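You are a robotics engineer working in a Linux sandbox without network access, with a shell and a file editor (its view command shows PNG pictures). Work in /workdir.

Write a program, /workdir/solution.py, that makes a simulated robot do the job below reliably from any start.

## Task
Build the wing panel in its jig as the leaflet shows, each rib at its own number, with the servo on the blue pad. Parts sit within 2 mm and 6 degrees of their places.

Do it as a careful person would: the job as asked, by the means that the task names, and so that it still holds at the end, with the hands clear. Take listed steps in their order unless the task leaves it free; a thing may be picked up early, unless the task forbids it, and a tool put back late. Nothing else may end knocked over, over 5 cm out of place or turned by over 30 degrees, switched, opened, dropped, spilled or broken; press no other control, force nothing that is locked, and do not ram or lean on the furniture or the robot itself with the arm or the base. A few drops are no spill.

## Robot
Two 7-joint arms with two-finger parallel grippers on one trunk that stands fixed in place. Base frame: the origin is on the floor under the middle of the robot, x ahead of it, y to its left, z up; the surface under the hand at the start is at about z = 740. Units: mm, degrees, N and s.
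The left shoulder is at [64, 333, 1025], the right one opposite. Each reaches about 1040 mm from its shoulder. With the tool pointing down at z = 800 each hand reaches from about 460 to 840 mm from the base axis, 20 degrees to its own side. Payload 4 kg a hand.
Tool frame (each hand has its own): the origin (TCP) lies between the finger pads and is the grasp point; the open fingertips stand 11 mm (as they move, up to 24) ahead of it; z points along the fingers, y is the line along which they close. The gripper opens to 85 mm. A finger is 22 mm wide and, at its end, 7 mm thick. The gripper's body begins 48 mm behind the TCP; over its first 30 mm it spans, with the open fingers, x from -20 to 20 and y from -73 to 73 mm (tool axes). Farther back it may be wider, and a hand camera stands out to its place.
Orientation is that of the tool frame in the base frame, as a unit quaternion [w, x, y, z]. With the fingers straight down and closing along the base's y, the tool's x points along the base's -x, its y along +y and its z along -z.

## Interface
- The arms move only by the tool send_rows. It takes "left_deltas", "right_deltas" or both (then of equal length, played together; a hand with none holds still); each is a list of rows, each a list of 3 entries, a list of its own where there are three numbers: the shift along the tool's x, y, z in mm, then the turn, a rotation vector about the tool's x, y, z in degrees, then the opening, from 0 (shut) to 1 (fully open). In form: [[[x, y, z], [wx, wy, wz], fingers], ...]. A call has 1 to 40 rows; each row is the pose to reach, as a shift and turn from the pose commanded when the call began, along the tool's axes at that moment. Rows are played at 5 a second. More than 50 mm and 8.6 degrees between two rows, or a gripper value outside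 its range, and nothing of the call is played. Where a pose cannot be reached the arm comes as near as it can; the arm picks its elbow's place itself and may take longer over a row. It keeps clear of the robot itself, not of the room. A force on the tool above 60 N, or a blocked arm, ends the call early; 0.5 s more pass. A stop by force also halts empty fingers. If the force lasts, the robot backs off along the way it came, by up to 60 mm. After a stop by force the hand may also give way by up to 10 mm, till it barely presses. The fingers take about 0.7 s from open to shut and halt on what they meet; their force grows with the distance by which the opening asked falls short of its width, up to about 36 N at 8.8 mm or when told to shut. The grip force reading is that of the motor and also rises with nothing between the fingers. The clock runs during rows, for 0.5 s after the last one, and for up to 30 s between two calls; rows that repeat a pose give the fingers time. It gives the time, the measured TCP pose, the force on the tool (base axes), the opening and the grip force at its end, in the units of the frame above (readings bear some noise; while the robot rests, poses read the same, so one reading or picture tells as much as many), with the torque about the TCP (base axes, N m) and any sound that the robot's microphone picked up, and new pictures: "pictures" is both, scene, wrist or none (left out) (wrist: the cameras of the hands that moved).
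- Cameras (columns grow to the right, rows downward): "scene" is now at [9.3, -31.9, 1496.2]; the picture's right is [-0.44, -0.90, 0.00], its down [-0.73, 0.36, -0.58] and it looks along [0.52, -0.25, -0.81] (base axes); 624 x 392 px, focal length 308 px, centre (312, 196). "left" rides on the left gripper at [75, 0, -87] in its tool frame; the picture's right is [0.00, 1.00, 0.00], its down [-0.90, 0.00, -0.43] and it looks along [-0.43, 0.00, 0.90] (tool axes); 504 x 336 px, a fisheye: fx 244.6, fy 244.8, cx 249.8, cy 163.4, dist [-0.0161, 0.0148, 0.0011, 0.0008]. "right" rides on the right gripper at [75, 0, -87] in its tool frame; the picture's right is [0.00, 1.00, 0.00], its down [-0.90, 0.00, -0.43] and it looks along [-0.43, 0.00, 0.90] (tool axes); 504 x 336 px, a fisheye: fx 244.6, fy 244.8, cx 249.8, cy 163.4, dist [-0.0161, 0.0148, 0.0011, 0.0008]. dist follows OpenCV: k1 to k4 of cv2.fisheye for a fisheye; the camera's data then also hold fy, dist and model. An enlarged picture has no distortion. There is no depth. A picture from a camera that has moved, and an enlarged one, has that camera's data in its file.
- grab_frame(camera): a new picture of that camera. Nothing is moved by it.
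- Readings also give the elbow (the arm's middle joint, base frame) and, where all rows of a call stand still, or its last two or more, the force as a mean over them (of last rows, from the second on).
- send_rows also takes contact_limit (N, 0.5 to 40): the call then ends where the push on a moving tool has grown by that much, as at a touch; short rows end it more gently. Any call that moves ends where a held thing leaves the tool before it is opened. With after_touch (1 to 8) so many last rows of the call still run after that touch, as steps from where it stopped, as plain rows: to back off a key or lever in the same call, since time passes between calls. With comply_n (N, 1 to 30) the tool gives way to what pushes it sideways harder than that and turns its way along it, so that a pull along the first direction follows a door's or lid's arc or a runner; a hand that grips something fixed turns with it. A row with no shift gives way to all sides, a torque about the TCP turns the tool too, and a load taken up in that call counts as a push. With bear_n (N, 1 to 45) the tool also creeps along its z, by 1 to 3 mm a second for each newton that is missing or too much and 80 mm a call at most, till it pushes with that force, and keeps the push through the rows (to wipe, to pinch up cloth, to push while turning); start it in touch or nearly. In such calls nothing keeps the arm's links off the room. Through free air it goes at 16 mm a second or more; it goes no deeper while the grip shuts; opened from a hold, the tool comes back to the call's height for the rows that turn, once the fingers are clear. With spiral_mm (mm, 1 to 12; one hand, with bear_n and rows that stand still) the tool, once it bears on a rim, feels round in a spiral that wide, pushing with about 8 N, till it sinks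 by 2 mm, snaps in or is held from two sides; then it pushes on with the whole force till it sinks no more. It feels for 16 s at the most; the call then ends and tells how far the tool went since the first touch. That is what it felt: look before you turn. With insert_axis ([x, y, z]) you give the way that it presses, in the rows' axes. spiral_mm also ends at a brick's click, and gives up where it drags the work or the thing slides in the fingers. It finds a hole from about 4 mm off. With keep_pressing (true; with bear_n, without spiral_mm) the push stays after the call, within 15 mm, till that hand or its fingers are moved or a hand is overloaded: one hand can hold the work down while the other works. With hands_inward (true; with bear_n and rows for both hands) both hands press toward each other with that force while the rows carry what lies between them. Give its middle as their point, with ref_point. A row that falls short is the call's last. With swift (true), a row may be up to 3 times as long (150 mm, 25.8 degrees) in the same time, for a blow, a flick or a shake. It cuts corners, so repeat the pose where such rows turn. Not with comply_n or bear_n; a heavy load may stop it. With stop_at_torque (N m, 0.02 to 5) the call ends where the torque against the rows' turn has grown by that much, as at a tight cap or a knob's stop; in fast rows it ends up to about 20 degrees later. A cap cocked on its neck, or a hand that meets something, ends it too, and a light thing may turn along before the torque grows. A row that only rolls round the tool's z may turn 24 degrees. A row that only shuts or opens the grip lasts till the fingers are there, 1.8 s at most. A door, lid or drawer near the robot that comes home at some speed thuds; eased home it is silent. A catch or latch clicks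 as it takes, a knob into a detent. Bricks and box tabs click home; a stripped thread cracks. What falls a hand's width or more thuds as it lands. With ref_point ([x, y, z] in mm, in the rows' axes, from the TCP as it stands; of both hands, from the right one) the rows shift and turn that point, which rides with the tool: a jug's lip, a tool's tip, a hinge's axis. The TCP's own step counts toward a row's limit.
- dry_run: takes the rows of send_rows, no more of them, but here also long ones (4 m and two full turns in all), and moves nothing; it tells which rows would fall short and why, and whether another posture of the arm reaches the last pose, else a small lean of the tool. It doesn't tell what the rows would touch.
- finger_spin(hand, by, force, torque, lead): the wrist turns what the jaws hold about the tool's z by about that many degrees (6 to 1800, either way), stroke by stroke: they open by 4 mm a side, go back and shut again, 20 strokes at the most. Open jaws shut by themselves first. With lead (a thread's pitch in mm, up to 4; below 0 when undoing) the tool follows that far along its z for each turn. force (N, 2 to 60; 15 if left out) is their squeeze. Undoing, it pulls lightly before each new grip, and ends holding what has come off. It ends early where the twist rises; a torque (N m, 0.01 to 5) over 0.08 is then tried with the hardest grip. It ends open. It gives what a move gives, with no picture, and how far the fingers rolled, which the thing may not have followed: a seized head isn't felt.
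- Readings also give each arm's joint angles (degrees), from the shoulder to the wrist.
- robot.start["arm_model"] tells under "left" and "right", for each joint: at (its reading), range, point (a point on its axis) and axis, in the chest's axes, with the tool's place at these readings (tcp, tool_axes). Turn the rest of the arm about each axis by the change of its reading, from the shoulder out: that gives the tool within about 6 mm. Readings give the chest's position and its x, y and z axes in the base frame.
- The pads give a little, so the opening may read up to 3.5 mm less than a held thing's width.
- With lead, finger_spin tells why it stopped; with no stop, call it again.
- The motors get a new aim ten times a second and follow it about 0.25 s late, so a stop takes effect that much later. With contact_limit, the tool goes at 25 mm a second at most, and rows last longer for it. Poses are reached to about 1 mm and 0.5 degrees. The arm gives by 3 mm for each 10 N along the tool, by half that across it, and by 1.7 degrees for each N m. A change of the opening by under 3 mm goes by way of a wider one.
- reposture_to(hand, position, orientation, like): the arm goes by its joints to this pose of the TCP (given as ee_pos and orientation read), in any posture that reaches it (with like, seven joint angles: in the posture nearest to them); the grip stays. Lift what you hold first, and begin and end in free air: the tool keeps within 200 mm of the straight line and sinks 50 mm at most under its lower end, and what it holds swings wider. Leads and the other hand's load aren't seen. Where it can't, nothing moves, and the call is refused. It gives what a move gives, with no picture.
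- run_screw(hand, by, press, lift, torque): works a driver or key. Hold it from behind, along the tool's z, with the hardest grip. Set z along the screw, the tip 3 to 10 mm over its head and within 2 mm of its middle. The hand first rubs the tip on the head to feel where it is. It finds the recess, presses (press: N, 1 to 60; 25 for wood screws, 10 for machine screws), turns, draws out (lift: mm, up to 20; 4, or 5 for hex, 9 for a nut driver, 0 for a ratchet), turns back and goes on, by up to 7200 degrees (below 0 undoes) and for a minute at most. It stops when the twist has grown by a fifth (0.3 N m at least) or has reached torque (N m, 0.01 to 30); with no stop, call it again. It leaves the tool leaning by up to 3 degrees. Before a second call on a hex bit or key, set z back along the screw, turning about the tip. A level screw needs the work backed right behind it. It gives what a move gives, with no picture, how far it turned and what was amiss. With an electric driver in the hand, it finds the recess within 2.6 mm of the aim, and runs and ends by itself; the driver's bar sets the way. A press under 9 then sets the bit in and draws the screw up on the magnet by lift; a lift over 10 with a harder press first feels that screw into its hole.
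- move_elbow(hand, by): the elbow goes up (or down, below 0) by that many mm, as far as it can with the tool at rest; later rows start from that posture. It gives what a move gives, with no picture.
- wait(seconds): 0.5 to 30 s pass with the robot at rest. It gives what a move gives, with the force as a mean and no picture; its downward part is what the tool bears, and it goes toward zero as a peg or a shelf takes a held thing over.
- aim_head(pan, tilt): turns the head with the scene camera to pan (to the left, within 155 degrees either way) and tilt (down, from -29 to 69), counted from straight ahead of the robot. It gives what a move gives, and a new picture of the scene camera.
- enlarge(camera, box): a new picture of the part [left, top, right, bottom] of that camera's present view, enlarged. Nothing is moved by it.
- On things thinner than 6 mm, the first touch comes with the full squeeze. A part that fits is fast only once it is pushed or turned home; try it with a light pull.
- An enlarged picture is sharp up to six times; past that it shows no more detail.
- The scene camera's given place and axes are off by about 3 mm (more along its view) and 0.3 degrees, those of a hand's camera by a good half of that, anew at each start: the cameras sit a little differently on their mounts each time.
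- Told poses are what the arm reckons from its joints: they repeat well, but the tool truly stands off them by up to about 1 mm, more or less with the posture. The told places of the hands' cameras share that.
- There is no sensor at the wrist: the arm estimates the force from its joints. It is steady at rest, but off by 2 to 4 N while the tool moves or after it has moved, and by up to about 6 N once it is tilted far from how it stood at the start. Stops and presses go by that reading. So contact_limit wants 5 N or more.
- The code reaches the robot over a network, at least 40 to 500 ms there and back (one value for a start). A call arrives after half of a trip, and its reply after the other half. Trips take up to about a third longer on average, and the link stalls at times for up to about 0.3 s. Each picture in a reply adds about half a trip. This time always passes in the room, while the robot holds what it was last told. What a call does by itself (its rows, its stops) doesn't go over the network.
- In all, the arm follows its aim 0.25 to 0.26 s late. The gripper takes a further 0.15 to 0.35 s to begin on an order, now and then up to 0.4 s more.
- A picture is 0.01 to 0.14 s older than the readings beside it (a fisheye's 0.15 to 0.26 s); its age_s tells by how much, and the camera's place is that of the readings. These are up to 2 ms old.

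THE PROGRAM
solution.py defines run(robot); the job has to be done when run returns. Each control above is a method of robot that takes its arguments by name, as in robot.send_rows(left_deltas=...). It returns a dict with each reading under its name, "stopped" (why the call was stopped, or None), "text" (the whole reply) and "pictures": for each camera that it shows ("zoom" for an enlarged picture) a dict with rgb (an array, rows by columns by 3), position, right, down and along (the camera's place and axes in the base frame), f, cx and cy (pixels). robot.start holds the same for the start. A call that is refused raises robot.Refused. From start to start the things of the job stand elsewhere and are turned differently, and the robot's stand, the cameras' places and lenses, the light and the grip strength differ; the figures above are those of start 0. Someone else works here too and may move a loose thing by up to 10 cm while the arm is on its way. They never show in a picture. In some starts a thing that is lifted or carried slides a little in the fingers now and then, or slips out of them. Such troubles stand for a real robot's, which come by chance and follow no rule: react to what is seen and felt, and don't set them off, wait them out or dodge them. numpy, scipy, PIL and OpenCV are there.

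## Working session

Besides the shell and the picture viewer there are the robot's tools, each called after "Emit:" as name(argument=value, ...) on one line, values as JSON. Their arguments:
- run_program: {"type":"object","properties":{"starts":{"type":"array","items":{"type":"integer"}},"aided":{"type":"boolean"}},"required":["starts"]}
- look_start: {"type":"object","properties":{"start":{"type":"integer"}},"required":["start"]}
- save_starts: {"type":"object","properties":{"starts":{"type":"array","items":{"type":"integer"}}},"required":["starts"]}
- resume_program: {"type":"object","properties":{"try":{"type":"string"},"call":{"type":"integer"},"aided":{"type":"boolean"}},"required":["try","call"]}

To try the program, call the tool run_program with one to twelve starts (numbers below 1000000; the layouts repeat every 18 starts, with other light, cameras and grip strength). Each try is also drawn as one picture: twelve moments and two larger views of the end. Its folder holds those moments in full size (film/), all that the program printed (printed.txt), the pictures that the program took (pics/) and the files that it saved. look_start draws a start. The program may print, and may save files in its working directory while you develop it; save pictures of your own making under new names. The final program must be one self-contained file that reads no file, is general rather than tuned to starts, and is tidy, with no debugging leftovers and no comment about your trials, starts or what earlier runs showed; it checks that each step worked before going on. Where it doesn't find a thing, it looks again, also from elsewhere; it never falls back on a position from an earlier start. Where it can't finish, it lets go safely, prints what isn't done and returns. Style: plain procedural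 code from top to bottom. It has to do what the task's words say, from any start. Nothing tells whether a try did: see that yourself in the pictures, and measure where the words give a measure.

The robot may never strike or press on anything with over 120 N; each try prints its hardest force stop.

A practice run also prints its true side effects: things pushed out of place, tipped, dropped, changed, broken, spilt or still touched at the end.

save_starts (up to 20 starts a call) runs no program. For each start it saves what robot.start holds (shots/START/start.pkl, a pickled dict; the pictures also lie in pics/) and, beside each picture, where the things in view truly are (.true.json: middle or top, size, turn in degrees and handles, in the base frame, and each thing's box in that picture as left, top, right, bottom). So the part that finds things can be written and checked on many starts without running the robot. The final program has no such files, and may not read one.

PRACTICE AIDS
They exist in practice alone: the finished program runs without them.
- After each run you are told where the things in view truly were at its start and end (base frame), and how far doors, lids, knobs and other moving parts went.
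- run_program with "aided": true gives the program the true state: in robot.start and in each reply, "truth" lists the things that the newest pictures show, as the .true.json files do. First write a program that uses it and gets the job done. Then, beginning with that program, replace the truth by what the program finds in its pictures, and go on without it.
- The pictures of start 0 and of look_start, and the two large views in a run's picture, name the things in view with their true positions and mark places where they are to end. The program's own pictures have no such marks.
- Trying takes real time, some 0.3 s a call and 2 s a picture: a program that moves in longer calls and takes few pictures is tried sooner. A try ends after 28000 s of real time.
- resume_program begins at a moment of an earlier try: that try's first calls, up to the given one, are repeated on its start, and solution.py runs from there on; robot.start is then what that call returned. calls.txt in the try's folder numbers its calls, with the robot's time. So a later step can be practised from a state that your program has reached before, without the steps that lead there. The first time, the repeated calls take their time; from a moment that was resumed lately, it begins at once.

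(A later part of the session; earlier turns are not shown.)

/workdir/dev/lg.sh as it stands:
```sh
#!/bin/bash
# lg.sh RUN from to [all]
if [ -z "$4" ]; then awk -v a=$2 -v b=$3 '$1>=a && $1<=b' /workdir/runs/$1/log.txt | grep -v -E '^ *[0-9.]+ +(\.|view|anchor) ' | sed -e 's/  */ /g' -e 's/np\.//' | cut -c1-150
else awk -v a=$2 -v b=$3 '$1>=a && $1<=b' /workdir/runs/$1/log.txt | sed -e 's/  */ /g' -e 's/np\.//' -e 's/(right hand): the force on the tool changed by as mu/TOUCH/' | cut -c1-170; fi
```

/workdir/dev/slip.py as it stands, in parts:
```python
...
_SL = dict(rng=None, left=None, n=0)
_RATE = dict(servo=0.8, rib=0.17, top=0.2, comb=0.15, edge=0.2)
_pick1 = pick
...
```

```bash
cd /workdir; sed -i "s/_RATE = dict(servo=0.8,/_RATE = dict(pair=0, servo=0.8,/" dev/slip.py; cat dev/tail.py; cat dev/res.py; cat dev/mkres.py; cat dev/off.py; cat dev/t_l8b.py; ls runs | tail -15
```

```text
# ---- development logging
import pickle as _pk, time as _time
np.set_printoptions(precision=2, suppress=True, linewidth=200)
_S = dict(n=0, cell=None, f=None)
def log(*a):
    if _S['f'] is None: _S['f'] = open('log.txt', 'w')
    t = _S['cell']['reply']['time_s'] if _S['cell'] else 0
    _S['f'].write('%6.1f ' % t + ' '.join(str(x) for x in a) + '\n'); _S['f'].flush()
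def _rel(cell, pose):
    j = cell['jig']['pose']
    p = pose if j is None else inverse(j) @ pose
    return p
def _diff(A, B):
    D = inverse(B) @ A; return np.r_[A[:3, 3] - B[:3, 3], B[:3, :3] @ turn_of(D)]
_play = play
def play(cell, hand, path, **options):
    _S['cell'] = cell
    s = _play(cell, hand, path, **options); r = cell['reply']
    p = _rel(cell, path[-1]); sw, hd = swing_and_heading(p)
    extra = [l[:160] for l in r['text'].split('\n') if 'sound' in l or 'short by' in l or 'heard' in l]
    log('   .', hand[0], len(path), np.round(p[:3, 3], 1), 'h%.0f s%.0f' % (hd, length(sw)), 'res', np.round(_diff(tool_pose(cell, hand), path[-1]), 1), 'F', r[hand + '_force'], 'gap', r[hand + '_finger_gap'], (s or '')[11:70], *extra)
    return s
_hand_view = hand_view
def hand_view(cell, hand, picture):
    _S['cell'] = cell
    v = _hand_view(cell, hand, picture); _S['n'] += 1; v['id'] = _S['n']
    state = {k: x for k, x in cell['reply'].items() if k not in ('pictures', 'text', 'arm_model')}
    _pk.dump(dict(picture, state=state, hand=hand, fixed=v['pose'], jig=cell['jig']['pose'], poses={p['name']: p['pose'] for p in cell['parts']}), open('v%03d.pkl' % _S['n'], 'wb'))
    log('   view', _S['n'], hand, 'zoom' if v['dist'] is None else '')
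    return v
def _J(cell, pose):
    if pose is None: return None
    p = inverse(cell['jig']['pose']) @ pose; l = level_line(p)
    return '%s y%.1f p%.1f r%.0f' % (np.round(p[:3, 3], 1), bearing(p[:3, 0]), np.degrees(np.arcsin(p[2, 0])), turn_of(inverse(l) @ p)[0])
def _err(cell, part, pose):
    return np.round(_diff(pose, nearest_goal(cell, part, pose)), 2)
def _wrap(name, after=None, before=None):
    f = globals()[name]
    def g(*a, **k):
        if before: before(*a, **k)
        try: r = f(*a, **k)
        except Setback as e:
            if not getattr(e, 'logged', 0): log('SETBACK in', name, e); e.logged = 1
            raise
        if after: after(r, *a, **k)
        return r
    globals()[name] = g
_lastfit = {}; _lastmatch = {}
_wrap('fit', lambda r, *a, **k: _lastfit.update(r))
_wrap('match', lambda r, *a, **k: _lastmatch.update(r))
_wrap('anchor', lambda r, *a: log('   anchor %.2f %d' % (_lastfit['share'], _lastfit['count'])) if _lastfit['share'] < 0.6 else None)
_wrap('confirm', lambda r, cell, part, *a, **k: log('  confirm', part['name'], r, '%.2f/%.2f %d' % (_lastmatch['share'], _lastmatch['colour'], _lastmatch['count']), _J(cell, part['pose']), 'S' * int(seated(cell, part))))
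_wrap('identify', lambda r, cell, parts, pose, *a: log('  identify', _J(cell, pose), '->', r['part']['name'], '%.2f %.2f/%.2f' % (r['score'], r['share'], r['colour']), _J(cell, r.get('pose'))))
_wrap('search', lambda r, cell, part, *a: log('SEARCHED', part['name'], r, _J(cell, part['pose'])), lambda cell, part, *a: log('SEARCH', part['name'], _J(cell, part['last'])))
_wrap('plan_grasp', lambda r, cell, part, *a, **k: log('  grasp', part['name'], r and ('cost %.1f open %.1f w %.1f' % (r['cost'], r['opening'], r['width']), bool(r['grounded']), np.round(apply(inverse(r['grip']), [0, 0, 24]), 1), 'h%.0f s%.0f' % (swing_and_heading(r['tool'])[1], length(swing_and_heading(r['tool'])[0])))))
_wrap('measure_held', lambda r, cell, part, tool, grip, *a: log('  held', '%.2f %d' % (_lastfit['share'], _lastfit['count']), 'err', _err(cell, part, tool @ r), 'tip', np.round(apply(inverse(r), [0, 0, 24]), 1), 'chg %.1f' % apart(part, r, grip)))
_wrap('lower', lambda r, cell, part, *a: log(' LOWER', part['name'], r))
for _n in ('take', 'pick', 'haul', 'check_hold', 'fetch', 'locate'): _wrap(_n)
_wrap('put_aside', lambda r, cell, part, *a: log('PUTASIDE', part['name'], _J(cell, part['pose'])))
_wrap('turn_over', lambda r, cell, part: log('TURNED', part['name']), lambda cell, part: log('TURN', part['name']))
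_wrap('lay_down', None, lambda cell, hand: log('LAYDOWN', hand))
_wrap('inspect', lambda r, cell: log('INSPECTED unseated', [p['name'] for p in cell['parts'] if not seated(cell, p)][:3], 'lost', [p['name'] for p in cell['parts'] if p['pose'] is None]), lambda cell: log('INSPECT'))
_wrap('seat', lambda r, cell, part: log(' SEAT', part['name'], r, part['pose'] is not None and _err(cell, part, part['pose']), seated(cell, part)))
_wrap('advance', None, lambda cell, part: log('=====', part['name']))
_wrap('find_jig', lambda r, cell: log('FINDJIG', r, cell['jig']['pose'] is not None and cell['jig']['pose'][:3, 3]))
_wrap('calibrate', lambda r, cell: log('JIG', cell['jig']['pose'][:3, 3], turn_of(cell['jig']['pose']), 'mount', apply(cell['right']['mount'], CAMERA) - CAMERA))
_wrap('unwind', lambda r, cell: log('UNWOUND', cell['reply']['right_joint angles']), lambda cell: log('UNWIND', cell['reply']['right_joint angles']))
_wrap('lengthwise', lambda r, cell, part, pose, views: log('  ends %.2f' % (inverse(pose) @ r)[0, 3]) if r is not pose else None)
_wrap('inspect', lambda r, cell: log('  jig now', cell['jig']['pose'][:3, 3], turn_of(cell['jig']['pose'])))
_wrap('stand_up', lambda r, cell, part: log('STOOD', _J(cell, part['pose'])), lambda cell, part: log('STANDUP'))
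_wrap('pair_of', lambda r, cell, part, other: log('PAIR', part['name'], other and other['name'], r is not None))
_ST = {'jig': [[0.9999992628242166, 0.0009970604465701582, 0.0006929801510345505, 420.6454202944947], [-0.0009973277120132959, 0.9999994283877255, 0.00038543696942006664, -280.1465785551497], [-0.0006925954509617376, -0.0003861278135937697, 0.9999996856083774, 767.181916401208], [0.0, 0.0, 0.0, 1.0]], 'mount': [[0.9999983600882005, -0.0006314509457908914, 0.001697377569246344, -0.4037157661853712], [0.0006351334263284044, 0.9999974441773751, -0.002169848899890141, -0.5102403920987513], [-0.00169600307791026, 0.0021709234027606533, 0.9999962053253697, 1.2955412232849994], [0.0, 0.0, 0.0, 1.0]], 'poses': {'dark comb': [[-0.0008057563532473696, -0.9999809991762164, -0.006111631798164814, 421.1051647838458], [0.999998725621838, -0.000797317314240598, -0.0013831268200418692, -280.22065094159655], [0.0013782276296419509, -0.006112738472857308, 0.9999803672657596, 783.4935247115711], [0.0, 0.0, 0.0, 1.0]], 'red comb': [[-0.000345367583519342, -0.9999910136737721, -0.00422531571995293, 472.340053173115], [0.9999985632304418, -0.00033835170777775603, -0.0016610403889225297, -280.3939490309693], [0.0016595958194818776, -0.004225883318653179, 0.999989693772837, 781.5434328205214], [0.0, 0.0, 0.0, 1.0]], 'leading edge': [[0.0010016213261282666, -0.9999202524433307, 0.0125891027633132, 374.5574906556713], [0.9999990330094651, 0.000989396186804217, -0.0009772795508539917, -279.80147522816014], [0.0009647460049283215, 0.012590069453809706, 0.9999202765302314, 781.9687402537432], [0.0, 0.0, 0.0, 1.0]], 'trailing edge': [[0.15698853512706867, -0.9875780330739068, -0.006650445739198756, 534.697719223558], [0.987599850126225, 0.15697761732183974, 0.002136279620148697, -280.6301382835094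], [-0.001065771699094722, -0.006903350623494234, 0.9999756036428358, 779.7418041473942], [0.0, 0.0, 0.0, 1.0]], 'rib 1': [[0.9999781682857659, 0.00660091691290926, -0.00030140961206525225, 463.2314789192604], [-0.006598501050111824, 0.9999507420131156, 0.0074144002664928025, -128.10842825862093], [0.0003503366053526727, -0.007412249545783247, 0.9999724675314493, 787.4876499893816], [0.0, 0.0, 0.0, 1.0]], 'rib 2': [[0.9999628518171914, 0.00859881063807375, 0.0005961889313616271, 460.2793800019534], [-0.008604572143048795, 0.9999083844982974, 0.010449112318309467, -166.09569978648952], [-0.0005062843730524606, -0.010453854103445669, 0.9999452288053172, 787.4432765540242], [0.0, 0.0, 0.0, 1.0]], 'rib 3': [[0.9999856180929284, 0.005311825623996159, 0.0007403484605684054, 457.7627078180735], [-0.005321868980588027, 0.9998836258200782, 0.014297290912845028, -203.698086858487], [-0.0006643175868988703, -0.014301025328042876, 0.9998975144267084, 787.3688172014758], [0.0, 0.0, 0.0, 1.0]], 'rib 4': [[0.9999955137400613, 0.0029891213882546454, -0.00019404401027109798, 455.0171329565772], [-0.002985613775630479, 0.9998661853497927, 0.016084076113884162, -241.65811499354376], [0.00024209530026206264, -0.016083424616067685, 0.9998706240521748, 787.347115362252], [0.0, 0.0, 0.0, 1.0]], 'rib 5': [[0.9999973844131093, 0.0022807460270015444, -0.00017136073464507336, 451.8553935525421], [-0.0022774854581879213, 0.9998514456085714, 0.017085074610270753, -279.69310329090035], [0.0002103019942938236, -0.017084639651192307, 0.9998540247761475, 787.3777173035514], [0.0, 0.0, 0.0, 1.0]], 'rib 6': [[0.9999986486575664, -0.0009828012606733667, -0.0013178712847996175, 448.7668822641283], [0.0009960768362704915, 0.9999483867408493, 0.010110968564288067, -317.4200149840435], [0.0013078661925158591,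 -0.010112267601967168, 0.9999480144137333, 787.4102173001955], [0.0, 0.0, 0.0, 1.0]], 'rib 7': [[0.9999782161430272, 0.0065952942447414405, -0.0002633120473425091, 445.3849172913105], [-0.0065920906667345566, 0.9999207394757941, 0.01072656081059579, -355.6187006012907], [0.00033403600187159875, -0.010724591367839549, 0.9999424341230562, 787.3441910442947], [0.0, 0.0, 0.0, 1.0]], 'rib 8': [[0.9999999359727898, -0.0003208725257693638, 0.00015841476736602457, 442.3477929178333], [0.0003188091394091888, 0.9999172842359572, 0.012857801014224981, -393.568173352294], [-0.00016252737905477952, -0.012857749686900202, 0.9999173225111363, 787.4213221647146], [0.0, 0.0, 0.0, 1.0]], 'rib 9': [[0.9999870107184353, 0.004656460381023398, -0.0020726242133837524, 439.5133673012505], [-0.004638284349539808, 0.9999514869677222, 0.008689650702682353, -431.51990064097913], [0.0021129866783203568, -0.008679924409911251, 0.9999600963036152, 787.3925803129534], [0.0, 0.0, 0.0, 1.0]], 'servo': None, 'carbon spar': [[0.9999993313437245, 0.0009257918851063517, 0.0006929801510345504, 440.2488958026561], [-0.0009260591387493293, 0.9999994969262807, 0.0003854369694200667, -643.6833532022808], [-0.0006926229679959413, -0.0003860784522970567, 0.999999685608377, 763.8084510338928], [0.0, 0.0, 0.0, 1.0]], 'front stringer': [[0.9070087049960227, -0.42111130219925075, 0.0006929801510345506, 482.06236256871216], [0.4211111297698204, 0.9070089678841817, 0.00038543696942006686, -822.8104357082796], [-0.0007908510756622912, -5.777303218106601e-05, 0.9999996856083774, 742.3485105843747], [0.0, 0.0, 0.0, 1.0]], 'rear stringer': [[0.9154106030205135, -0.4025207418955335, 0.0006929801510345505, 442.47812173427445], [0.40252056413908205, 0.9154108623364146, 0.00038543696942006675, -813.4488019930079], [-0.0007895079325254902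, -7.389432727160903e-05, 0.9999996856083772, 742.3723333653284], [0.0, 0.0, 0.0, 1.0]]}, 'lost': []}
def run(robot):
    parts = make_parts()
    cell = dict(robot=robot, reply=robot.start, jig=make_jig(parts), parts=parts)
    for hand, sg in (('left', 1), ('right', -1)):
        gap = robot.start[hand + '_finger_gap']
        cell[hand] = dict(aim=told_pose(robot.start, hand), opening=min(85.0, gap) + 0.1, shoulder=np.array([62, 334 * sg, 1025.]), mount=np.eye(4))
    cell['jig']['pose'] = np.array(_ST['jig']); cell['right']['mount'] = np.array(_ST['mount'])
    for p in parts:
        x = _ST['poses'][p['name']]; p['pose'] = None if x is None else np.array(x)
        p['last'] = cell['jig']['pose'] @ shift(-80, 19, 30)
        if p['name'] in _ST['lost']: forget(p)
    park_left(cell); build(cell); free_hands(cell)
    travel(cell, cell['jig']['pose'] @ shift(0, -150, 220) @ pointing(0), 85)
    print('missing', [part['name'] for part in cell['parts'] if not seated(cell, part)])
# mkres.py RUN VIEW [lost parts...] -> dev/res.py with the cell's state at that (right hand) view
exec(open('/workdir/dev/off.py').read())
run,n=sys.argv[1],int(sys.argv[2]); lost=sys.argv[3:]
p=pickle.load(open('/workdir/runs/%s/v%03d.pkl'%(run,n),'rb')); v=make_view(p,p['state']); tool=told_pose(p['state'],'right')
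assert p['hand']=='right'
mount=inverse(tool)@p['fixed']@inverse(v['pose'])@tool
st=dict(jig=p['jig'].tolist(),mount=mount.tolist(),poses={k:None if x is None else x.tolist() for k,x in p['poses'].items()},lost=lost)
open('/workdir/dev/res.py','w').write('_ST = '+repr(st)+'''
def run(robot):
    parts = make_parts()
    cell = dict(robot=robot, reply=robot.start, jig=make_jig(parts), parts=parts)
    for hand, sg in (('left', 1), ('right', -1)):
        gap = robot.start[hand + '_finger_gap']
        cell[hand] = dict(aim=told_pose(robot.start, hand), opening=min(85.0, gap) + 0.1, shoulder=np.array([62, 334 * sg, 1025.]), mount=np.eye(4))
    cell['jig']['pose'] = np.array(_ST['jig']); cell['right']['mount'] = np.array(_ST['mount'])
    for p in parts:
        x = _ST['poses'][p['name']]; p['pose'] = None if x is None else np.array(x)
        p['last'] = cell['jig']['pose'] @ shift(-80, 19, 30)
        if p['name'] in _ST['lost']: forget(p)
    park_left(cell); build(cell); free_hands(cell)
    travel(cell, cell['jig']['pose'] @ shift(0, -150, 220) @ pointing(0), 85)
    print('missing', [part['name'] for part in cell['parts'] if not seated(cell, part)])
''')
import sys, glob, pickle, json, time
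sys.path.insert(0,'/workdir/dev')
for f in sorted(glob.glob('/workdir/src/[a-z]_*.py')): exec(compile(open(f).read(), f, 'exec'))
from tools import hstack, vstack
np.set_printoptions(precision=2, suppress=True, linewidth=200)
def lv(f):
    p=pickle.load(open(f+'.pkl','rb')); v=make_view(p,p['state']); v['state']=p['state']; v['name']=f; return v
def draw(view, items, others=(), scale=2, crop=None):
    im=cv2.resize(view['image'][:,:,::-1].clip(0,255).astype(np.uint8),None,fx=scale,fy=scale,interpolation=cv2.INTER_CUBIC)
    for thing,pose,col in items:
        e,o=visible_edges(view,thing,pose,[t for t in others if t is not thing])
        for (u,v),k in zip(project(view,e[:,0])*scale-.5,o):
            cv2.circle(im,(int(u*16),int(v*16)),16 if k else 10,col if k else (255,255,255),-1,cv2.LINE_AA,4)
    if crop is not None: im=im[int(crop[1]*scale):int(crop[3]*scale),int(crop[0]*scale):int(crop[2]*scale)]
    return im
def draw_hands(view,scale=2):
    im=cv2.resize(view['image'][:,:,::-1].clip(0,255).astype(np.uint8),None,fx=scale,fy=scale,interpolation=cv2.INTER_CUBIC)
    im=np.clip(im*1.6,0,255).astype(np.uint8)
    for h in view['hands']:
        for s in h['solids']:
            P=apply(h['pose'],edge_points(s,1.0)[:,0]); P=P[(P-view['pose'][:3,3])@view['pose'][:3,2]>5]
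            for u,v in project(view,P)*scale:
                if 0<u<2000 and 0<v<2000: cv2.circle(im,(int(u),int(v)),1,(0,255,0),-1)
    return im
def ortho(view,T,ur,vr,res,axes=(0,2),w=0,grid=5,lab=10,gain=1.0):
    us=np.arange(ur[0],ur[1],1/res); vs=np.arange(vr[1],vr[0],-1/res)
    P=np.zeros((len(vs),len(us),3))+w; P[...,axes[0]]=us[None]; P[...,axes[1]]=vs[:,None]
    im=cv2.remap(view['image'],(project(view,apply(T,P))-.5).astype(np.float32),None,cv2.INTER_CUBIC)
    out=np.clip(im[:,:,::-1]*gain,0,255).astype(np.uint8).copy()
    if grid:
        for u in np.arange(np.ceil(ur[0]/grid)*grid,ur[1],grid):
            for v in np.arange(np.ceil(vr[0]/grid)*grid,vr[1],grid):
                cv2.drawMarker(out,(int(round((u-ur[0])*res)),int(round((vr[1]-v)*res))),(255,255,0),cv2.MARKER_CROSS,3,1)
        for u in np.arange(np.ceil(ur[0]/lab)*lab,ur[1],lab): cv2.putText(out,'%d'%u,(int((u-ur[0])*res)-8,11),0,.4,(255,0,0),1)
        for v in np.arange(np.ceil(vr[0]/lab)*lab,vr[1],lab): cv2.putText(out,'%d'%v,(0,int((vr[1]-v)*res)+4),0,.4,(255,0,0),1)
    return out
def grid_save(ims,cols,f='/workdir/v/m.png'):
    cv2.imwrite(f,vstack([hstack(ims[i:i+cols]) for i in range(0,len(ims),cols)]))
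def diff(A,B):
    D=inverse(B)@A; return np.r_[A[:3,3]-B[:3,3],B[:3,:3]@turn_of(D)]
def load_view(run,n):
    p=pickle.load(open('/workdir/runs/%s/v%03d.pkl'%(run,n),'rb')); v=make_view(p,p['state']); v['pose']=p['fixed']; v['state']=p['state']; v['jig']=p['jig']; v['poses']=p['poses']; v['hand']=p['hand']; v['id']=n; return v
def bgr(v,label=None):
    im=v['image'][:,:,::-1].clip(0,255).astype(np.uint8).copy()
    cv2.putText(im,str(label if label is not None else v.get('id','')),(3,14),0,.5,(0,255,255),1); return im
def off_cell(jig=None,poses=None):
    parts=make_parts(); cell=dict(jig=make_jig(parts),parts=parts); cell['jig']['pose']=jig
    for h,sg in(('left',1),('right',-1)): cell[h]=dict(shoulder=np.array([62,334*sg,1025.]),mount=np.eye(4),opening=85.)
    for p in cell['parts']: p['pose']=(poses or {}).get(p['name'])
    return cell
def P(cell,name): return [p for p in cell['parts'] if p['name']==name][0]
exec(open('/workdir/dev/off.py').read())
v=load_view('020_start80',311); cell=off_cell(v['jig'],v['poses'])
a,b=P(cell,'front stringer'),P(cell,'rear stringer')
p=pair_of(cell,a,neighbour(cell,a)); g=plan_grasp(cell,p)
print(p['width'], g and (g['cost'],g['opening'],apply(inverse(g['grip']),[0,0,24]),swing_and_heading(g['tool']),g['bite'],g['grounded']))
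forget(a);forget(b);forget(p);p['grip']=g['grip']
for i,q in zip(range(4),spare_places(cell,p)): print(inverse(v['jig'])@q)
020_start83
020_start84
020_start85
021_start80
022_start83
023_start116
023_start86
023_start87
023_start88
023_start89
023_start90
023_start91
023_start92
023_start93
023_start98
```

```bash
cd /workdir; grep -n -E 'INJECT|SETBACK|PUTASIDE|SEARCHED|PAIR' runs/023_start87/log.txt | sed -e 's/  */ /g' | cut -c1-150 | tail -40; ls runs/023_start87 | grep -v pkl
```

```text
1297:1496.7 INJECT carbon spar [ 14.8 -273.8 45.9] y22.5 p-0.2 r-0
1300:1500.6 SETBACK in check_hold it slipped out of the fingers
1351:1550.6 SEARCHED carbon spar True [ 14.9 -272.5 -8.8] y-157.1 p2.2 r0
1435:1635.5 INJECT front stringer [ 23.7 -449.4 45.9] y-0.6 p-0.2 r-0
1438:1639.2 SETBACK in check_hold it slipped out of the fingers
1496:1692.3 SEARCHED front stringer True [ 24. -448.5 -25. ] y179.4 p-0.0 r90
1511:1707.2 PAIR front stringer rear stringer False
1536:1738.6 PUTASIDE rear stringer [ 20. -328. -4.] y-0.0 p0.0 r-0
1551:1750.1 PAIR front stringer None False
1553:1750.1 PAIR front stringer None False
1554:1750.1 SETBACK in fetch there is no room for the fingers
1612:1806.5 SEARCHED front stringer True [ 24.8 -448.7 -25. ] y-0.7 p0.0 r-0
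1627:1823.5 PAIR front stringer None False
1629:1823.5 PAIR front stringer None False
1630:1823.5 SETBACK in fetch there is no room for the fingers
1688:1879.8 SEARCHED front stringer True [ 22.9 -448.3 -25. ] y179.3 p-0.0 r90
1703:1896.7 PAIR front stringer None False
1705:1896.7 PAIR front stringer None False
1706:1896.7 SETBACK in fetch there is no room for the fingers
1764:1952.6 SEARCHED front stringer True [ 24.8 -449. -25. ] y-0.6 p0.0 r90
1779:1969.0 PAIR front stringer None False
1781:1969.0 PAIR front stringer None False
1782:1969.0 SETBACK in fetch there is no room for the fingers
1840:2025.4 SEARCHED front stringer True [ 24.4 -448.6 -25. ] y-0.6 p0.0 r-0
1855:2041.5 PAIR front stringer None False
1857:2041.5 PAIR front stringer None False
1858:2041.5 SETBACK in fetch there is no room for the fingers
1916:2096.1 SEARCHED front stringer True [ 24.2 -448.8 -25. ] y179.3 p-0.0 r0
1931:2111.3 PAIR front stringer None False
1933:2111.3 PAIR front stringer None False
1934:2111.3 SETBACK in fetch there is no room for the fingers
1992:2165.4 SEARCHED front stringer True [ 24.7 -448.4 -25. ] y179.3 p-0.0 r90
2007:2180.4 PAIR front stringer None False
2009:2180.4 PAIR front stringer None False
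2010:2180.4 SETBACK in fetch there is no room for the fingers
2068:2234.1 SEARCHED front stringer True [ 25.6 -448.6 -25. ] y179.4 p-0.0 r0
2083:2249.3 PAIR front stringer None False
2085:2249.3 PAIR front stringer None False
2086:2249.3 SETBACK in fetch there is no room for the fingers
2144:2304.7 SEARCHED front stringer True [ 22.5 -448.8 -25. ] y-0.6 p0.0 r90
calls.txt
film
film.png
log.txt
pics
printed.txt
solution.py
```

```bash
cd /workdir; grep -n -E 'INJECT|SETBACK|PUTASIDE|SEARCHED|PAIR' runs/023_start92/log.txt | sed -e 's/  */ /g' | cut -c1-150 | tail -30
```

```text
749:1010.8 SETBACK in fetch there is no room for the fingers
792:1076.7 SEARCHED rib 3 True [ 81.2 212.6 -16.5] y0.6 p0.0 r-90
805:1105.3 PAIR rib 3 None False
807:1105.3 PAIR rib 3 None False
808:1105.3 SETBACK in fetch there is no room for the fingers
851:1172.3 SEARCHED rib 3 True [ 81.2 212.8 -16.5] y0.6 p0.0 r-90
864:1198.1 PAIR rib 3 None False
866:1198.1 PAIR rib 3 None False
867:1198.1 SETBACK in fetch there is no room for the fingers
910:1261.7 SEARCHED rib 3 True [ 81.2 212.8 -16.5] y0.6 p0.0 r-90
923:1287.3 PAIR rib 3 None False
925:1287.3 PAIR rib 3 None False
926:1287.3 SETBACK in fetch there is no room for the fingers
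969:1350.4 SEARCHED rib 3 True [ 81.2 212.7 -16.5] y0.6 p0.0 r-90
982:1376.3 PAIR rib 3 None False
984:1376.3 PAIR rib 3 None False
985:1376.3 SETBACK in fetch there is no room for the fingers
1029:1440.5 SEARCHED rib 3 True [ 81.2 212.8 -16.5] y0.6 p0.0 r-90
1042:1465.5 PAIR rib 3 None False
1044:1465.5 PAIR rib 3 None False
1045:1465.5 SETBACK in fetch there is no room for the fingers
1088:1528.3 SEARCHED rib 3 True [ 81.1 212.8 -16.5] y0.6 p0.0 r-90
1101:1553.7 PAIR rib 3 None False
1103:1553.7 PAIR rib 3 None False
1104:1553.7 SETBACK in fetch there is no room for the fingers
1147:1616.6 SEARCHED rib 3 True [ 81.2 212.8 -16.5] y0.6 p0.0 r-90
1160:1641.2 PAIR rib 3 None False
1162:1641.2 PAIR rib 3 None False
1163:1641.2 SETBACK in fetch there is no room for the fingers
1206:1703.9 SEARCHED rib 3 True [ 81.1 212.8 -16.5] y0.6 p0.0 r-90
```

```bash
cd /workdir; grep -n -E 'INJECT|SETBACK|PUTASIDE|SEARCHED|PAIR|TURN|identify|LOWER|=====' runs/023_start98/log.txt | sed -e 's/  */ /g' | cut -c1-170 | head -70
```

```text
80: 98.9 identify [ 19.1 -291.7 -1.5] y-0.0 p-0.0 r-0 -> red comb 0.68 0.68/0.99 [ 19.2 -291.4 -1.5] y0.0 p-0.0 r-0
81: 98.9 SEARCHED red comb True [ 19.2 -291.4 -1.5] y0.0 p-0.0 r-0
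103: 152.6 identify [-121.3 148.7 -12. ] y-20.7 p-0.0 r-0 -> servo 0.80 0.80/0.93 [-121.2 148.7 -12. ] y159.0 p0.0 r0
104: 152.6 SEARCHED servo True [-121.2 148.7 -12. ] y159.0 p0.0 r0
137: 222.4 identify [ 116.4 -425.2 -15.5] y-21.3 p-0.0 r0 -> carbon spar 0.73 0.73/0.97 [ 113.5 -425.3 -15.5] y-21.4 p-0.0 r-0
138: 222.4 SEARCHED carbon spar True [ 113.5 -425.3 -15.5] y-21.4 p-0.0 r-0
174: 266.9 identify [ 38.7 -447.8 -17.2] y166.6 p2.6 r-0 -> front stringer 0.75 0.80/0.91 [ 42.3 -448.9 -15.9] y166.6 p2.6 r27
175: 266.9 SEARCHED front stringer True [ 42.3 -448.9 -15.9] y166.6 p2.6 r27
209: 313.4 identify [ 51.9 -441.6 -16.1] y-13.2 p-2.9 r0 -> rear stringer 0.75 0.80/0.96 [ 63.3 -444.7 -15.5] y-13.1 p-2.6 r66
210: 313.4 SEARCHED rear stringer True [ 63.3 -444.7 -15.5] y-13.1 p-2.6 r66
211: 313.4 ===== dark comb
245: 359.2 LOWER dark comb False
262: 367.9 LOWER dark comb True
270: 371.6 ===== red comb
312: 416.7 LOWER red comb True
320: 420.4 ===== leading edge
342: 453.4 INJECT leading edge [ -3. -154.4 38.9] y30.1 p-0.0 r0
345: 456.8 SETBACK in check_hold it slipped out of the fingers
388: 510.3 identify [ 6.9 -323.2 -6.2] y-179.8 p-0.2 r-123 -> leading edge 0.80 0.86/0.99 [ 18.4 -321.6 -3.4] y-179.8 p-0.1 r38
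389: 510.3 SEARCHED leading edge True [ 18.4 -321.6 -3.4] y-179.8 p-0.1 r38
390: 510.3 ===== leading edge
407: 539.5 SETBACK in locate it has moved
457: 598.3 identify [ 20.7 -326.6 -2.2] y180.0 p0.3 r-21 -> trailing edge 0.77 0.82/0.76 [ 18.6 -326.7 -1.4] y0.0 p-0.2 r-3
458: 598.3 SEARCHED trailing edge True [ 18.6 -326.7 -1.4] y0.0 p-0.2 r-3
494: 675.1 identify [ -0.1 -153.9 29.6] y29.9 p-2.0 r5 -> leading edge 0.52 0.58/0.55 [ -0.9 -152.9 28. ] y29.8 p-1.7 r1
507: 708.0 identify [ -1.2 -153.2 28.2] y29.8 p-1.8 r5 -> leading edge 0.53 0.59/0.58 [ -1.1 -153. 28. ] y29.8 p-1.8 r2
520: 739.4 identify [ 39.3 -125. 12.2] y29.7 p-1.4 r9 -> leading edge 0.51 0.58/0.57 [ 0.1 -153.2 27.6] y29.8 p-1.6 r46
533: 774.6 identify [ -2. -153.6 27.9] y29.8 p-1.7 r2 -> leading edge 0.47 0.59/0.43 [ -1.7 -153.3 28. ] y29.8 p-1.7 r1
534: 774.6 SEARCHED leading edge True [ -1.1 -153. 28. ] y29.8 p-1.8 r2
535: 774.6 ===== leading edge
576: 821.6 LOWER leading edge True
584: 826.0 ===== trailing edge
607: 858.2 INJECT trailing edge [ 45.3 -238. 36.8] y22.1 p-0.0 r0
610: 861.8 SETBACK in check_hold it slipped out of the fingers
649: 912.7 identify [ 50.4 -247.9 -11.3] y-160.3 p0.2 r-37 -> trailing edge 0.56 0.73/0.98 [ 48.6 -248.2 -14.3] y19.7 p-0.3 r-154
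662: 951.1 identify [ 49.3 -248.3 -12.2] y-160.2 p0.2 r-36 -> trailing edge 0.53 0.70/0.99 [ 48.9 -248.1 -14.5] y19.8 p-0.3 r-154
675: 983.9 identify [ 49.5 -249. -12.5] y-160.3 p0.2 r-40 -> trailing edge 0.59 0.64/0.99 [ 45.1 -248.2 -9. ] y19.8 p-0.0 r-90
676: 983.9 SEARCHED trailing edge True [ 45.1 -248.2 -9. ] y19.8 p-0.0 r-90
677: 983.9 ===== trailing edge
686:1006.6 PAIR trailing edge None False
696:1025.6 SETBACK in take the fingers missed it
735:1078.7 identify [ 50.3 -247.9 -11.4] y-160.2 p0.2 r-36 -> trailing edge 0.63 0.69/0.98 [ 50.4 -248.3 -11.2] y-160.4 p-0.2 r-38
736:1078.7 SEARCHED trailing edge True [ 50.4 -248.3 -11.2] y-160.4 p-0.2 r-38
737:1078.7 ===== trailing edge
750:1111.1 PAIR trailing edge None False
759:1126.0 SETBACK in take the fingers met something
799:1175.0 identify [ 49.6 -248.4 -12.9] y-160.3 p0.4 r-35 -> trailing edge 0.58 0.74/0.98 [ 49.3 -247.8 -14.1] y19.8 p-0.3 r-155
800:1175.0 SEARCHED trailing edge True [ 49.3 -247.8 -14.1] y19.8 p-0.3 r-155
801:1175.0 ===== trailing edge
813:1199.6 PAIR trailing edge None False
823:1219.2 SETBACK in take the fingers missed it
863:1269.4 identify [ 55. -254.6 -14.2] y19.7 p-0.2 r-5 -> trailing edge 0.65 0.74/0.87 [ 50.3 -251.7 -6.5] y19.8 p-0.3 r-75
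864:1269.4 SEARCHED trailing edge True [ 50.3 -251.7 -6.5] y19.8 p-0.3 r-75
865:1269.4 ===== trailing edge
875:1295.8 PAIR trailing edge None False
883:1310.4 TURN trailing edge
912:1364.5 TURNED trailing edge
939:1386.2 LOWER trailing edge False
961:1395.7 LOWER trailing edge False
983:1405.4 LOWER trailing edge False
1000:1413.5 LOWER trailing edge False
1017:1421.3 LOWER trailing edge False
1039:1431.0 LOWER trailing edge False
1041:1432.9 SETBACK in seat it does not go in
1050:1450.7 PUTASIDE trailing edge [ 20. -328. -3.5] y0.0 p-0.0 r-0
1068:1469.1 ===== trailing edge
1111:1509.4 LOWER trailing edge False
1133:1518.9 LOWER trailing edge False
1155:1528.4 LOWER trailing edge False
1167:1534.7 LOWER trailing edge False
```

```bash
cd /workdir; grep -n -A32 "^def drag" src_019/*.py | cut -d- -f2- | cut -c1-150; grep -n -i "drag" runs/020_*/log.txt | cut -c1-150 | head -20
```

```text
src_019/k_run.py:31:def drag(cell, part):
32-    """Draw a part that lies flat into the open, with the shut fingertips pressed on it; whether it was tried."""
33-    pose, obstacles = part['pose'], obstacle_points(placed(cell, [part]))
34-    own, core = apply(pose, part['handle']), core_of(part)
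35-    tall = cKDTree(obstacles[obstacles[:, 2] > own[:, 2].min() + 1, :2])
36-    middle = own[length(own - pose[:3, 3]) < 40]
37-    gaps = tall.query(own[:, :2])[0].min(), tall.query(middle[:, :2])[0].min()
38-    options = []
39-    for angle in range(0, 360, 30):
40-        for way in np.outer(np.arange(3, 70, 3), yaw(bearing(pose[:3, 0]) + angle)[:3, 0]):
41-            if tall.query((own + way)[:, :2])[0].min() < min(gaps[0] - 1, 3):
42-                break
43-            options.append((min(tall.query((middle + way)[:, :2])[0].min(), 18) - length(way) / 15, way))
44-    gain, way = max(options, key=lambda option: option[0], default=(0, None))
45-    if np.ptp(own[:, 2]) > 10 or gain < gaps[1] + 3:
46-        return False
47-    tip = np.r_[core[:, :2].mean(0), middle[:, 2].max()]
48-    tools = [shift(tip + side * unit(way) + fingertip(0) * UP) @ pointing(bearing(pose[:3, 0]) + angle)
49-             for side in (0, 4) for angle in (0, 90, 180, 270)]
50-    rooms = [min(clearance(cell, shift(t * way) @ tool, 0, obstacles)[0] for t in (0, 0.5, 1))
51-             * reachable(cell, 'right', tool) for tool in tools]
52-    tool = tools[np.argmax(np.minimum(rooms, 3))]
53-    if max(rooms) < 0.5 or not travel(cell, raised(tool, 24), 0):
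54-        return False
55-    creep(cell, 'right', raised(tool, -6), limit=6)
56-    follow(cell, 'right', waypoints(cell, 'right', shift(way) @ cell['right']['aim'], 3.5), bear_n=7)
57-    move(cell, 'right', raised(cell['right']['aim'], 40), step=15)
58-    part['pose'] = shift(way) @ pose
59-    return True
60-
61-
62-# ---------------------------------------------------------------- the job
63-
```

```bash
cd /workdir; grep -l -i "drag" runs/*/log.txt; grep -n -i "drag" runs/*/log.txt | cut -c1-160 | head -20; grep -l "def drag" runs/*/solution.py | tr '\n' ' '; ls runs | wc -l
```

```text
runs/016_start47/log.txt
runs/019_start0/log.txt
runs/019_start3/log.txt
runs/016_start47/log.txt:1691:2056.3 DRAG servo False [32.9 19.5 17.6] y89.2 p0.3 r9
runs/016_start47/log.txt:1819:2234.6 DRAG servo False [26.5 19.5 22.2] y89.4 p2.1 r6
runs/019_start0/log.txt:138: 253.3 DRAG rib 1 True [ 46.9 224.1 -16.5] y1.0 p-0.0 r90
runs/019_start3/log.txt:168: 293.1 DRAG rib 1 False [ 39.3 234.2 -14.9] y1.1 p0.1 r-90
runs/016_start14/solution.py runs/016_start37/solution.py runs/016_start40/solution.py runs/016_start43/solution.py runs/016_start44/solution.py runs/016_start46/solution.py runs/016_start47/solution.py runs/016_start48/solution.py runs/016_start50/solution.py runs/016_start53/solution.py runs/017_start54/solution.py runs/017_start55/solution.py runs/017_start56/solution.py runs/017_start57/solution.py runs/017_start58/solution.py runs/017_start59/solution.py runs/017_start60/solution.py runs/017_start61/solution.py runs/017_start62/solution.py runs/017_start63/solution.py runs/017_start64/solution.py runs/017_start65/solution.py runs/018_start66/solution.py runs/018_start67/solution.py runs/018_start68/solution.py runs/018_start69/solution.py runs/018_start70/solution.py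 runs/018_start71/solution.py runs/018_start72/solution.py runs/018_start73/solution.py runs/018_start74/solution.py runs/018_start75/solution.py runs/019_start0/solution.py runs/019_start3/solution.py 100
```

```bash
cd /workdir; dev/lg.sh 023_start98 1240 1400 all | cut -c1-160
```

```text
1242.5 . r 19 [ -47.8 -247.7 106.2] h-0 s40 res [-0.4 -0.6 0.7 -0. 0.1 -0.3] F [-2.6, 1.6, 0.9] gap 84.8 
1242.5 view 231 right 
1247.1 . r 19 [ 49.2 -274.5 139. ] h-90 s10 res [-0.7 0.3 0.2 -0. 0.1 0. ] F [0.3, -1.0, 1.9] gap 84.8 
1247.1 view 232 right 
1247.1 anchor 0.43 168
1250.8 . r 15 [ 49.6 -248. 141.4] h-0 s0 res [-0.3 -0.4 0.3 -0.1 -0.1 0. ] F [0.7, 0.9, -2.1] gap 84.8 
1250.8 view 233 right 
1254.5 . r 15 [ 49.4 -221.4 139.1] h90 s10 res [ 0.3 0.2 0.4 0.3 -0. -0.2] F [0.9, -0.1, -1.5] gap 84.8 
1254.5 view 234 right 
1262.8 . r 22 [ 11. -281.6 97.9] h-57 s15 res [-1.1 0.2 -0.8 -0. 0.2 -0.1] F [-0.5, 1.9, -1.0] gap 84.8 
1264.9 . r 8 [ 2.3 -295.3 88.5] h-90 s20 res [-0.4 -0.2 0.7 -0. -0.3 0.2] F [0.6, 0.9, 1.2] gap 84.8 
1264.9 view 235 right 
1264.9 anchor 0.47 166
1264.9 view 236 right zoom
1268.2 . r 12 [ 87.8 -160.5 94.7] h-75 s40 res [-0.2 0.1 -0.3 0. 0.1 0.2] F [-0.4, 0.2, -2.9] gap 84.8 
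1269.4 . r 3 [ 87.8 -160.4 55.7] h-75 s40 res [-0. 0.2 0.3 -0. -0.1 -0. ] F [-1.4, 2.8, -0.6] gap 84.8 
1269.4 view 237 right 
1269.4 view 238 right zoom
1269.4 ends 0.00
1269.4 ends 0.00
1269.4 ends 0.00
1269.4 identify [ 55. -254.6 -14.2] y19.7 p-0.2 r-5 -> trailing edge 0.65 0.74/0.87 [ 50.3 -251.7 -6.5] y19.8 p-0.3 r-75
1269.4 SEARCHED trailing edge True [ 50.3 -251.7 -6.5] y19.8 p-0.3 r-75
1269.4 ===== trailing edge
1289.9 . r 3 [ 87.8 -160.4 94.7] h-75 s40 res [-0.3 -0.5 0.1 0.1 -0.1 0. ] F [-1.2, 1.2, -2.0] gap 84.8 
1292.1 . r 8 [ 45.8 -234.7 87.7] h-75 s0 res [ 0.4 0.1 0.5 -0.1 0.1 0.1] F [-0.6, 1.2, -0.7] gap 84.8 
1292.1 view 239 right 
1294.4 . r 8 [ 31.4 -180.2 94.7] h-75 s40 res [ 0.1 0.3 0. 0.2 0. -0. ] F [-1.3, 0.5, -1.7] gap 84.8 
1295.8 . r 4 [ 31.3 -180.1 54.3] h-75 s40 res [ 0.1 -0. 0.1 0.2 0. -0. ] F [0.7, 0.7, -2.8] gap 84.8 
1295.8 view 240 right 
1295.8 ends 0.00
1295.8 confirm trailing edge True 0.81/0.87 362 [ 50. -250.6 -9. ] y19.9 p-0.0 r-90 
1295.8 grasp trailing edge ('cost 24.6 open 17.0 w 5.0', False, array([161.6, 2.1, -0. ]), 'h-160 s30')
1295.8 PAIR trailing edge None False
1297.9 . r 4 [ 31.4 -180.2 94.7] h-75 s40 res [ 0. -0. 0.1 0.2 0. -0. ] F [0.5, 1.6, -1.9] gap 84.8 
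1302.5 . r 20 [ 169.5 -207.6 94.6] h-160 s30 res [ 0.1 -0.1 0.2 -0.1 0.2 -0. ] F [-0.3, 3.1, 1.2] gap 17.2 
1303.9 . r 4 [ 169.5 -207.5 48.7] h-160 s30 res [ 0. 0.3 -0.4 -0.3 0.2 0.1] F [-0.3, 1.8, 0.1] gap 17.2 
1303.9 view 241 right 
1305.4 . r 4 [ 179.1 -203.2 30.5] h-160 s30 res [ 0. -0.8 0.2 -0.3 0.2 0.1] F [0.3, 1.5, 1.2] gap 17.2 
1308.6 . r 13 [ 190.4 -199.1 9.7] h-160 s30 res [ 0.2 -0.3 0.1 -0.3 0.2 0.1] F [-1.0, 1.3, 2.1] gap 17.2 
1310.4 . r 4 [ 190.4 -199.2 9.7] h-160 s30 res [ 0.1 -0.1 0.2 0.4 -0.1 0.1] F [-0.3, 2.1, 3.2] gap 4.8 
1310.4 TURN trailing edge
1312.3 . r 7 [ 190.5 -199.3 61.9] h-160 s30 res [-0. 0.4 0.2 0.2 -0.1 0. ] F [-1.8, 0.3, -0.2] gap 4.8 
1313.5 . r 3 [ 173.6 -199.3 61.9] h-160 s30 res [ 0.2 0.1 -0.1 -0.3 -0.1 0. ] F [1.0, 2.9, 0.5] gap 4.8 
1318.5 . r 22 [-122.5 49.5 82.1] h-3 s11 res [ 0.2 0.6 -0.9 -0.2 0.2 -0.1] F [1.0, 0.7, -1.4] gap 4.8 
1322.3 . r 16 [20.1 75.9 95. ] h90 s0 res [ 0.4 0.2 -0.1 0. -0.4 -0.1] F [-0.8, 1.5, -1.3] gap 4.8 
1325.6 . l 14 [ 20.1 412.1 267.4] h-90 s60 res [ 0.6 -0.5 0.1 0.2 0. 0.1] F [-1.8, -1.6, -1.2] gap 44.0 
1325.6 view 242 left 
1325.6 view 243 right 
1325.6 held 0.50 131 err [ -93.46 214.51 143.98 -103.58 37.34 -106.13] tip [163. 4.8 0.2] chg 5.4
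1329.4 . l 14 [ 20.3 411.9 267.5] h0 s60 res [ 0.5 0.3 0.4 0. -0.2 0.1] F [-1.9, -0.8, -0.3] gap 44.0 
1330.8 . l 4 [ 21.9 389. 258.5] h-1 s60 res [-0.1 0.1 0.5 -0.1 -0. 0.2] F [-0.6, -1.5, -1.6] gap 44.0 
1333.9 . l 13 [ 21.8 368.2 246.4] h-1 s60 res [ 0.2 0. -0.2 -0.1 -0. 0.2] F [-0.7, 0.8, 0.4] gap 44.0 
1336.3 . l 4 [ 21.8 368.2 246.4] h-1 s60 res [ 0. 0.1 -0.1 -0.1 -0. 0.1] F [-0.8, 0.7, 0.2] gap 18.4 
1337.9 . r 4 [20.2 75.9 94.9] h90 s0 res [ 0.2 0.1 -0.2 0. -0.3 -0.1] F [-0.2, 1.6, -1.0] gap 18.8 
1339.9 . r 7 [ 20. 75.9 154.9] h90 s0 res [ 0.3 0.5 -0.3 -0.1 -0.3 -0.2] F [-1.0, 1.5, -0.9] gap 18.8 
1343.2 . l 14 [ 21.9 368.2 246.3] h-91 s60 res [ 0.4 0.1 -0.2 0.1 -0.1 -0.2] F [-0.4, -2.3, -1.5] gap 18.4 
1343.2 view 244 left 
1343.2 view 245 right 
1343.2 held 0.54 166 err [ -92.72 212.08 142.53 5.58 44.69 -165.83] tip [-156.7 0.1 -1. ] chg 3.1
1343.2 grasp trailing edge ('cost 0.9 open 30.0 w 18.0', False, array([-0. , -0. , -5.7]), 'h-90 s30')
1348.6 . r 22 [ 20.5 160.7 199.8] h-57 s25 res [ 0.6 -0.3 0.3 -0.1 -0.2 -0.1] F [1.0, 0.8, 0.3] gap 30.0 
1350.8 . r 8 [ 20.6 180. 210. ] h-90 s30 res [ 0.3 0.1 -0.1 0.1 -0.1 -0.1] F [0.6, 2.8, 1.1] gap 30.0 
1350.8 view 246 right 
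1352.3 . r 4 [ 20.2 190.6 191.9] h-90 s30 res [-0.2 -0. -0.4 0.1 -0. 0.1] F [1.2, 1.1, 1.3] gap 30.0 
1355.2 . r 12 [ 20.7 202.8 171.2] h-90 s30 res [-0.1 -0.1 0.1 0.1 -0. 0.1] F [0.8, 1.2, 0.2] gap 30.0 
1357.2 . r 4 [ 20.6 202.8 171.2] h-90 s31 res [-0. -0.1 0.1 -0.5 -0.1 -0.1] F [-0.9, 1.7, 0.3] gap 18.0 
1359.2 . l 4 [ 22. 368.3 246.3] h-91 s60 res [ 0.2 -0.1 -0. 0.1 0. 0. ] F [-1.3, -2.3, -0.9] gap 37.6 
1361.2 . l 7 [ 22.2 420.1 276.5] h-91 s60 res [-0. -0.2 0.1 0.1 0. 0. ] F [-0.2, -2.4, -0.9] gap 37.6 
1364.5 . l 14 [-196.9 809.9 315.5] h-90 s50 res [ 0.4 0.5 -0.4 -0.2 0. 0.1] F [-0.6, -1.6, -0.3] gap 85.2 
1364.5 TURNED trailing edge
1365.7 . r 3 [ 20.6 202.7 171.3] h-90 s30 res [-0.2 0.3 0.3 -0.3 0.2 -0. ] F [-2.7, 1.2, 0.7] gap 18.0 
1372.8 . r 22 [100.5 33.8 73.8] h55 s5 res [ 0.3 0.5 -0.1 0.3 0.3 0. ] F [-0.5, 1.1, -2.1] gap 18.0 
1374.8 . r 7 [113.9 -0. 55.7] h81 s0 res [ 0.7 0.3 -0.3 0.1 0.2 0.1] F [-2.0, 1.4, -1.4] gap 18.0 
1379.0 . l 18 [-76.2 251.6 96.6] h-90 s50 res [-0.5 -0.1 -0.7 -0.1 0. -0.1] F [-0.2, 1.2, -0.3] gap 85.2 
1379.0 view 247 left 
1379.0 view 248 right 
1379.0 view 249 left zoom
1379.0 view 250 left zoom
1379.0 anchor 0.43 42
1379.0 held 0.67 256 err [ 0.14 0.73 25.02 0.42 0.9 0.22] tip [-0.3 -0.5 -6.1] chg 1.6
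1379.0 ends -0.03
1381.1 . r 4 [114. -0.2 39.3] h81 s1 res [-0.1 0.4 -0.1 0.1 0.4 0.2] F [0.3, 2.3, -1.3] gap 18.0 
1381.1 view 251 right 
1381.1 view 252 left zoom
1381.1 view 253 left zoom
1381.1 held 0.59 243 err [-0.15 -0.06 7.36 -0.12 0.01 0.22] tip [ 0.2 -0.4 -4.6] chg 2.2
1382.8 . r 3 [114.1 0.2 40.9] h81 s0 res [ 0.1 -0. -0.5 -0.1 0. 0.2] F [-0.6, 0.1, -1.5] gap 18.0 
1382.8 view 254 right 
1382.8 view 255 left zoom
1382.8 view 256 left zoom
1382.8 held 0.58 243 err [ 0.17 0.15 8.19 -0.14 -0.45 0.23] tip [-0. -0.2 -4.3] chg 0.6
1386.2 . r 10 [114.1 -0. 26.2] h81 s0 res [ 0.1 0. 7.2 -0.1 -0.3 -0. ] F [0.7, 0.4, 0.7] gap 18.0 row 10 TOUCH
1386.2 view 257 right 
1386.2 view 258 left zoom
1386.2 view 259 left zoom
1386.2 held 0.61 224 err [ 0.06 -0.24 1.65 -0.35 -0.83 -0.12] tip [ 0.2 -0.3 -4.8] chg 1.1
1386.2 LOWER trailing edge False
1388.1 . r 4 [114.6 0.1 38.9] h81 s0 res [ 0.1 0.1 -0.2 0.2 0.4 -0.1] F [-0.9, 2.2, -1.0] gap 18.0 
1389.3 . r 3 [114.5 0.1 40.7] h81 s1 res [ 0.2 0.3 -0.2 0. -0. -0.1] F [-0.5, 2.2, -1.6] gap 18.0 
1389.3 view 260 right 
1389.3 view 261 left zoom
1389.3 view 262 left zoom
1389.3 held 0.56 254 err [ 0.33 0.42 8.95 -0.14 -0.98 0.04] tip [ 0.1 -0.1 -5. ] chg 0.8
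1390.9 . r 3 [114.6 -0.1 40.5] h81 s2 res [ 0.1 0.4 -0.3 0.2 0.1 0. ] F [-0.4, -0.1, -1.4] gap 18.0 
1390.9 view 263 right 
1390.9 view 264 left zoom
1390.9 view 265 left zoom
1390.9 held 0.61 255 err [ 0.06 0.62 8.76 0.15 -1.79 0.08] tip [-0.1 -0. -5.1] chg 1.1
1392.6 . r 3 [115.3 -0.3 40.4] h81 s3 res [-0.1 0.1 -0.4 -0.1 0.1 0.1] F [-1.3, 1.1, -1.4] gap 18.0 
1392.6 view 266 right 
1392.6 view 267 left zoom
1392.6 view 268 left zoom
1392.6 held 0.63 271 err [-0.16 0.11 8.36 -0.24 -0.94 0.15] tip [-0.2 0.1 -4.8] chg 0.5
1395.7 . r 10 [115.6 -0.4 25.6] h81 s4 res [ 0.3 -0. 8.5 0.1 -0.3 0.1] F [-0.6, 0.7, 1.8] gap 18.0 row 10 TOUCH
1395.7 view 269 right 
1395.7 view 270 left zoom
1395.7 view 271 left zoom
1395.7 held 0.66 263 err [ 0.27 -0.28 2.58 -0.08 -0.71 0.03] tip [ 0.1 -0. -4.9] chg 0.8
1395.7 LOWER trailing edge False
1397.6 . r 4 [116.2 -0.2 40. ] h81 s5 res [-0.6 0.1 -0.7 -0. 0.1 -0.1] F [-1.2, 3.4, -1.2] gap 18.0 
1398.8 . r 3 [116.3 0.2 40.5] h81 s5 res [-0.1 0.3 -0.2 -0.2 0.5 0. ] F [0.2, 0.1, -3.0] gap 18.0 
1398.8 view 272 right 
1398.8 view 273 left zoom
1398.8 view 274 left zoom
1398.8 held 0.62 277 err [-0.03 1.08 8.92 -0.14 0.56 0.1 ] tip [-0.3 -0.2 -5. ] chg 0.6
```

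```bash
cd /workdir; cat dev/show.py; python3 dev/show.py 023_start98 3 236 238 243 244 258 259 270 271 257; dev/lg.sh 019_start0 230 330 | head -30
```

```text
exec(open('/workdir/dev/off.py').read())
run,cols=sys.argv[1],int(sys.argv[2]); ns=[]
for a in sys.argv[3:]:
    ns+= list(range(int(a.split('-')[0]),int(a.split('-')[1])+1)) if '-' in a else [int(a)]
grid_save([bgr(load_view(run,n)) for n in ns],cols)
 238.2 confirm rib 1 True 0.82/1.00 209 [ 18.6 207.1 -16.5] y1.0 p-0.0 r90 
 238.2 grasp rib 1 ('cost 20.7 open 12.0 w 7.5', True, array([83. , -1.6, -6.8]), 'h1 s0')
 238.2 would be True
 253.3 DRAG rib 1 True [ 46.9 224.1 -16.5] y1.0 p-0.0 r90
 253.3 ===== rib 1
 274.3 confirm rib 1 False 0.17/0.01 239 None 
 274.3 SETBACK in locate it has moved
 274.3 INSPECT
 297.6 INSPECTED unseated ['rib 1', 'rib 2', 'rib 3'] lost ['rib 1']
 297.6 jig now [ 519.78 -279.63 766.88] [-0.04 0.02 -0.11]
 297.6 SEARCH rib 1 [ 46.9 224.1 -16.5] y1.0 p-0.0 r90
 321.7 confirm rib 2 True 0.73/0.99 296 [101.7 384. 0.5] y-0.2 p-0.0 r-0 
 321.7 confirm rib 3 True 0.76/1.00 403 [101.8 264.4 0.5] y-0.0 p-0.0 r-0 
 321.7 confirm rib 4 True 0.75/1.00 358 [101.6 344.1 0.5] y0.0 p-0.0 r-0 
 321.7 confirm rib 6 True 0.76/0.97 310 [-81.5 284.3 0.5] y-0.0 p-0.0 r0 
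 321.7 confirm rib 8 True 0.74/0.96 283 [-81.5 244.5 0.5] y0.0 p0.0 r-0 
 321.7 confirm rib 9 True 0.71/0.96 242 [-81.7 324.1 0.5] y0.0 p-0.0 r0 
```

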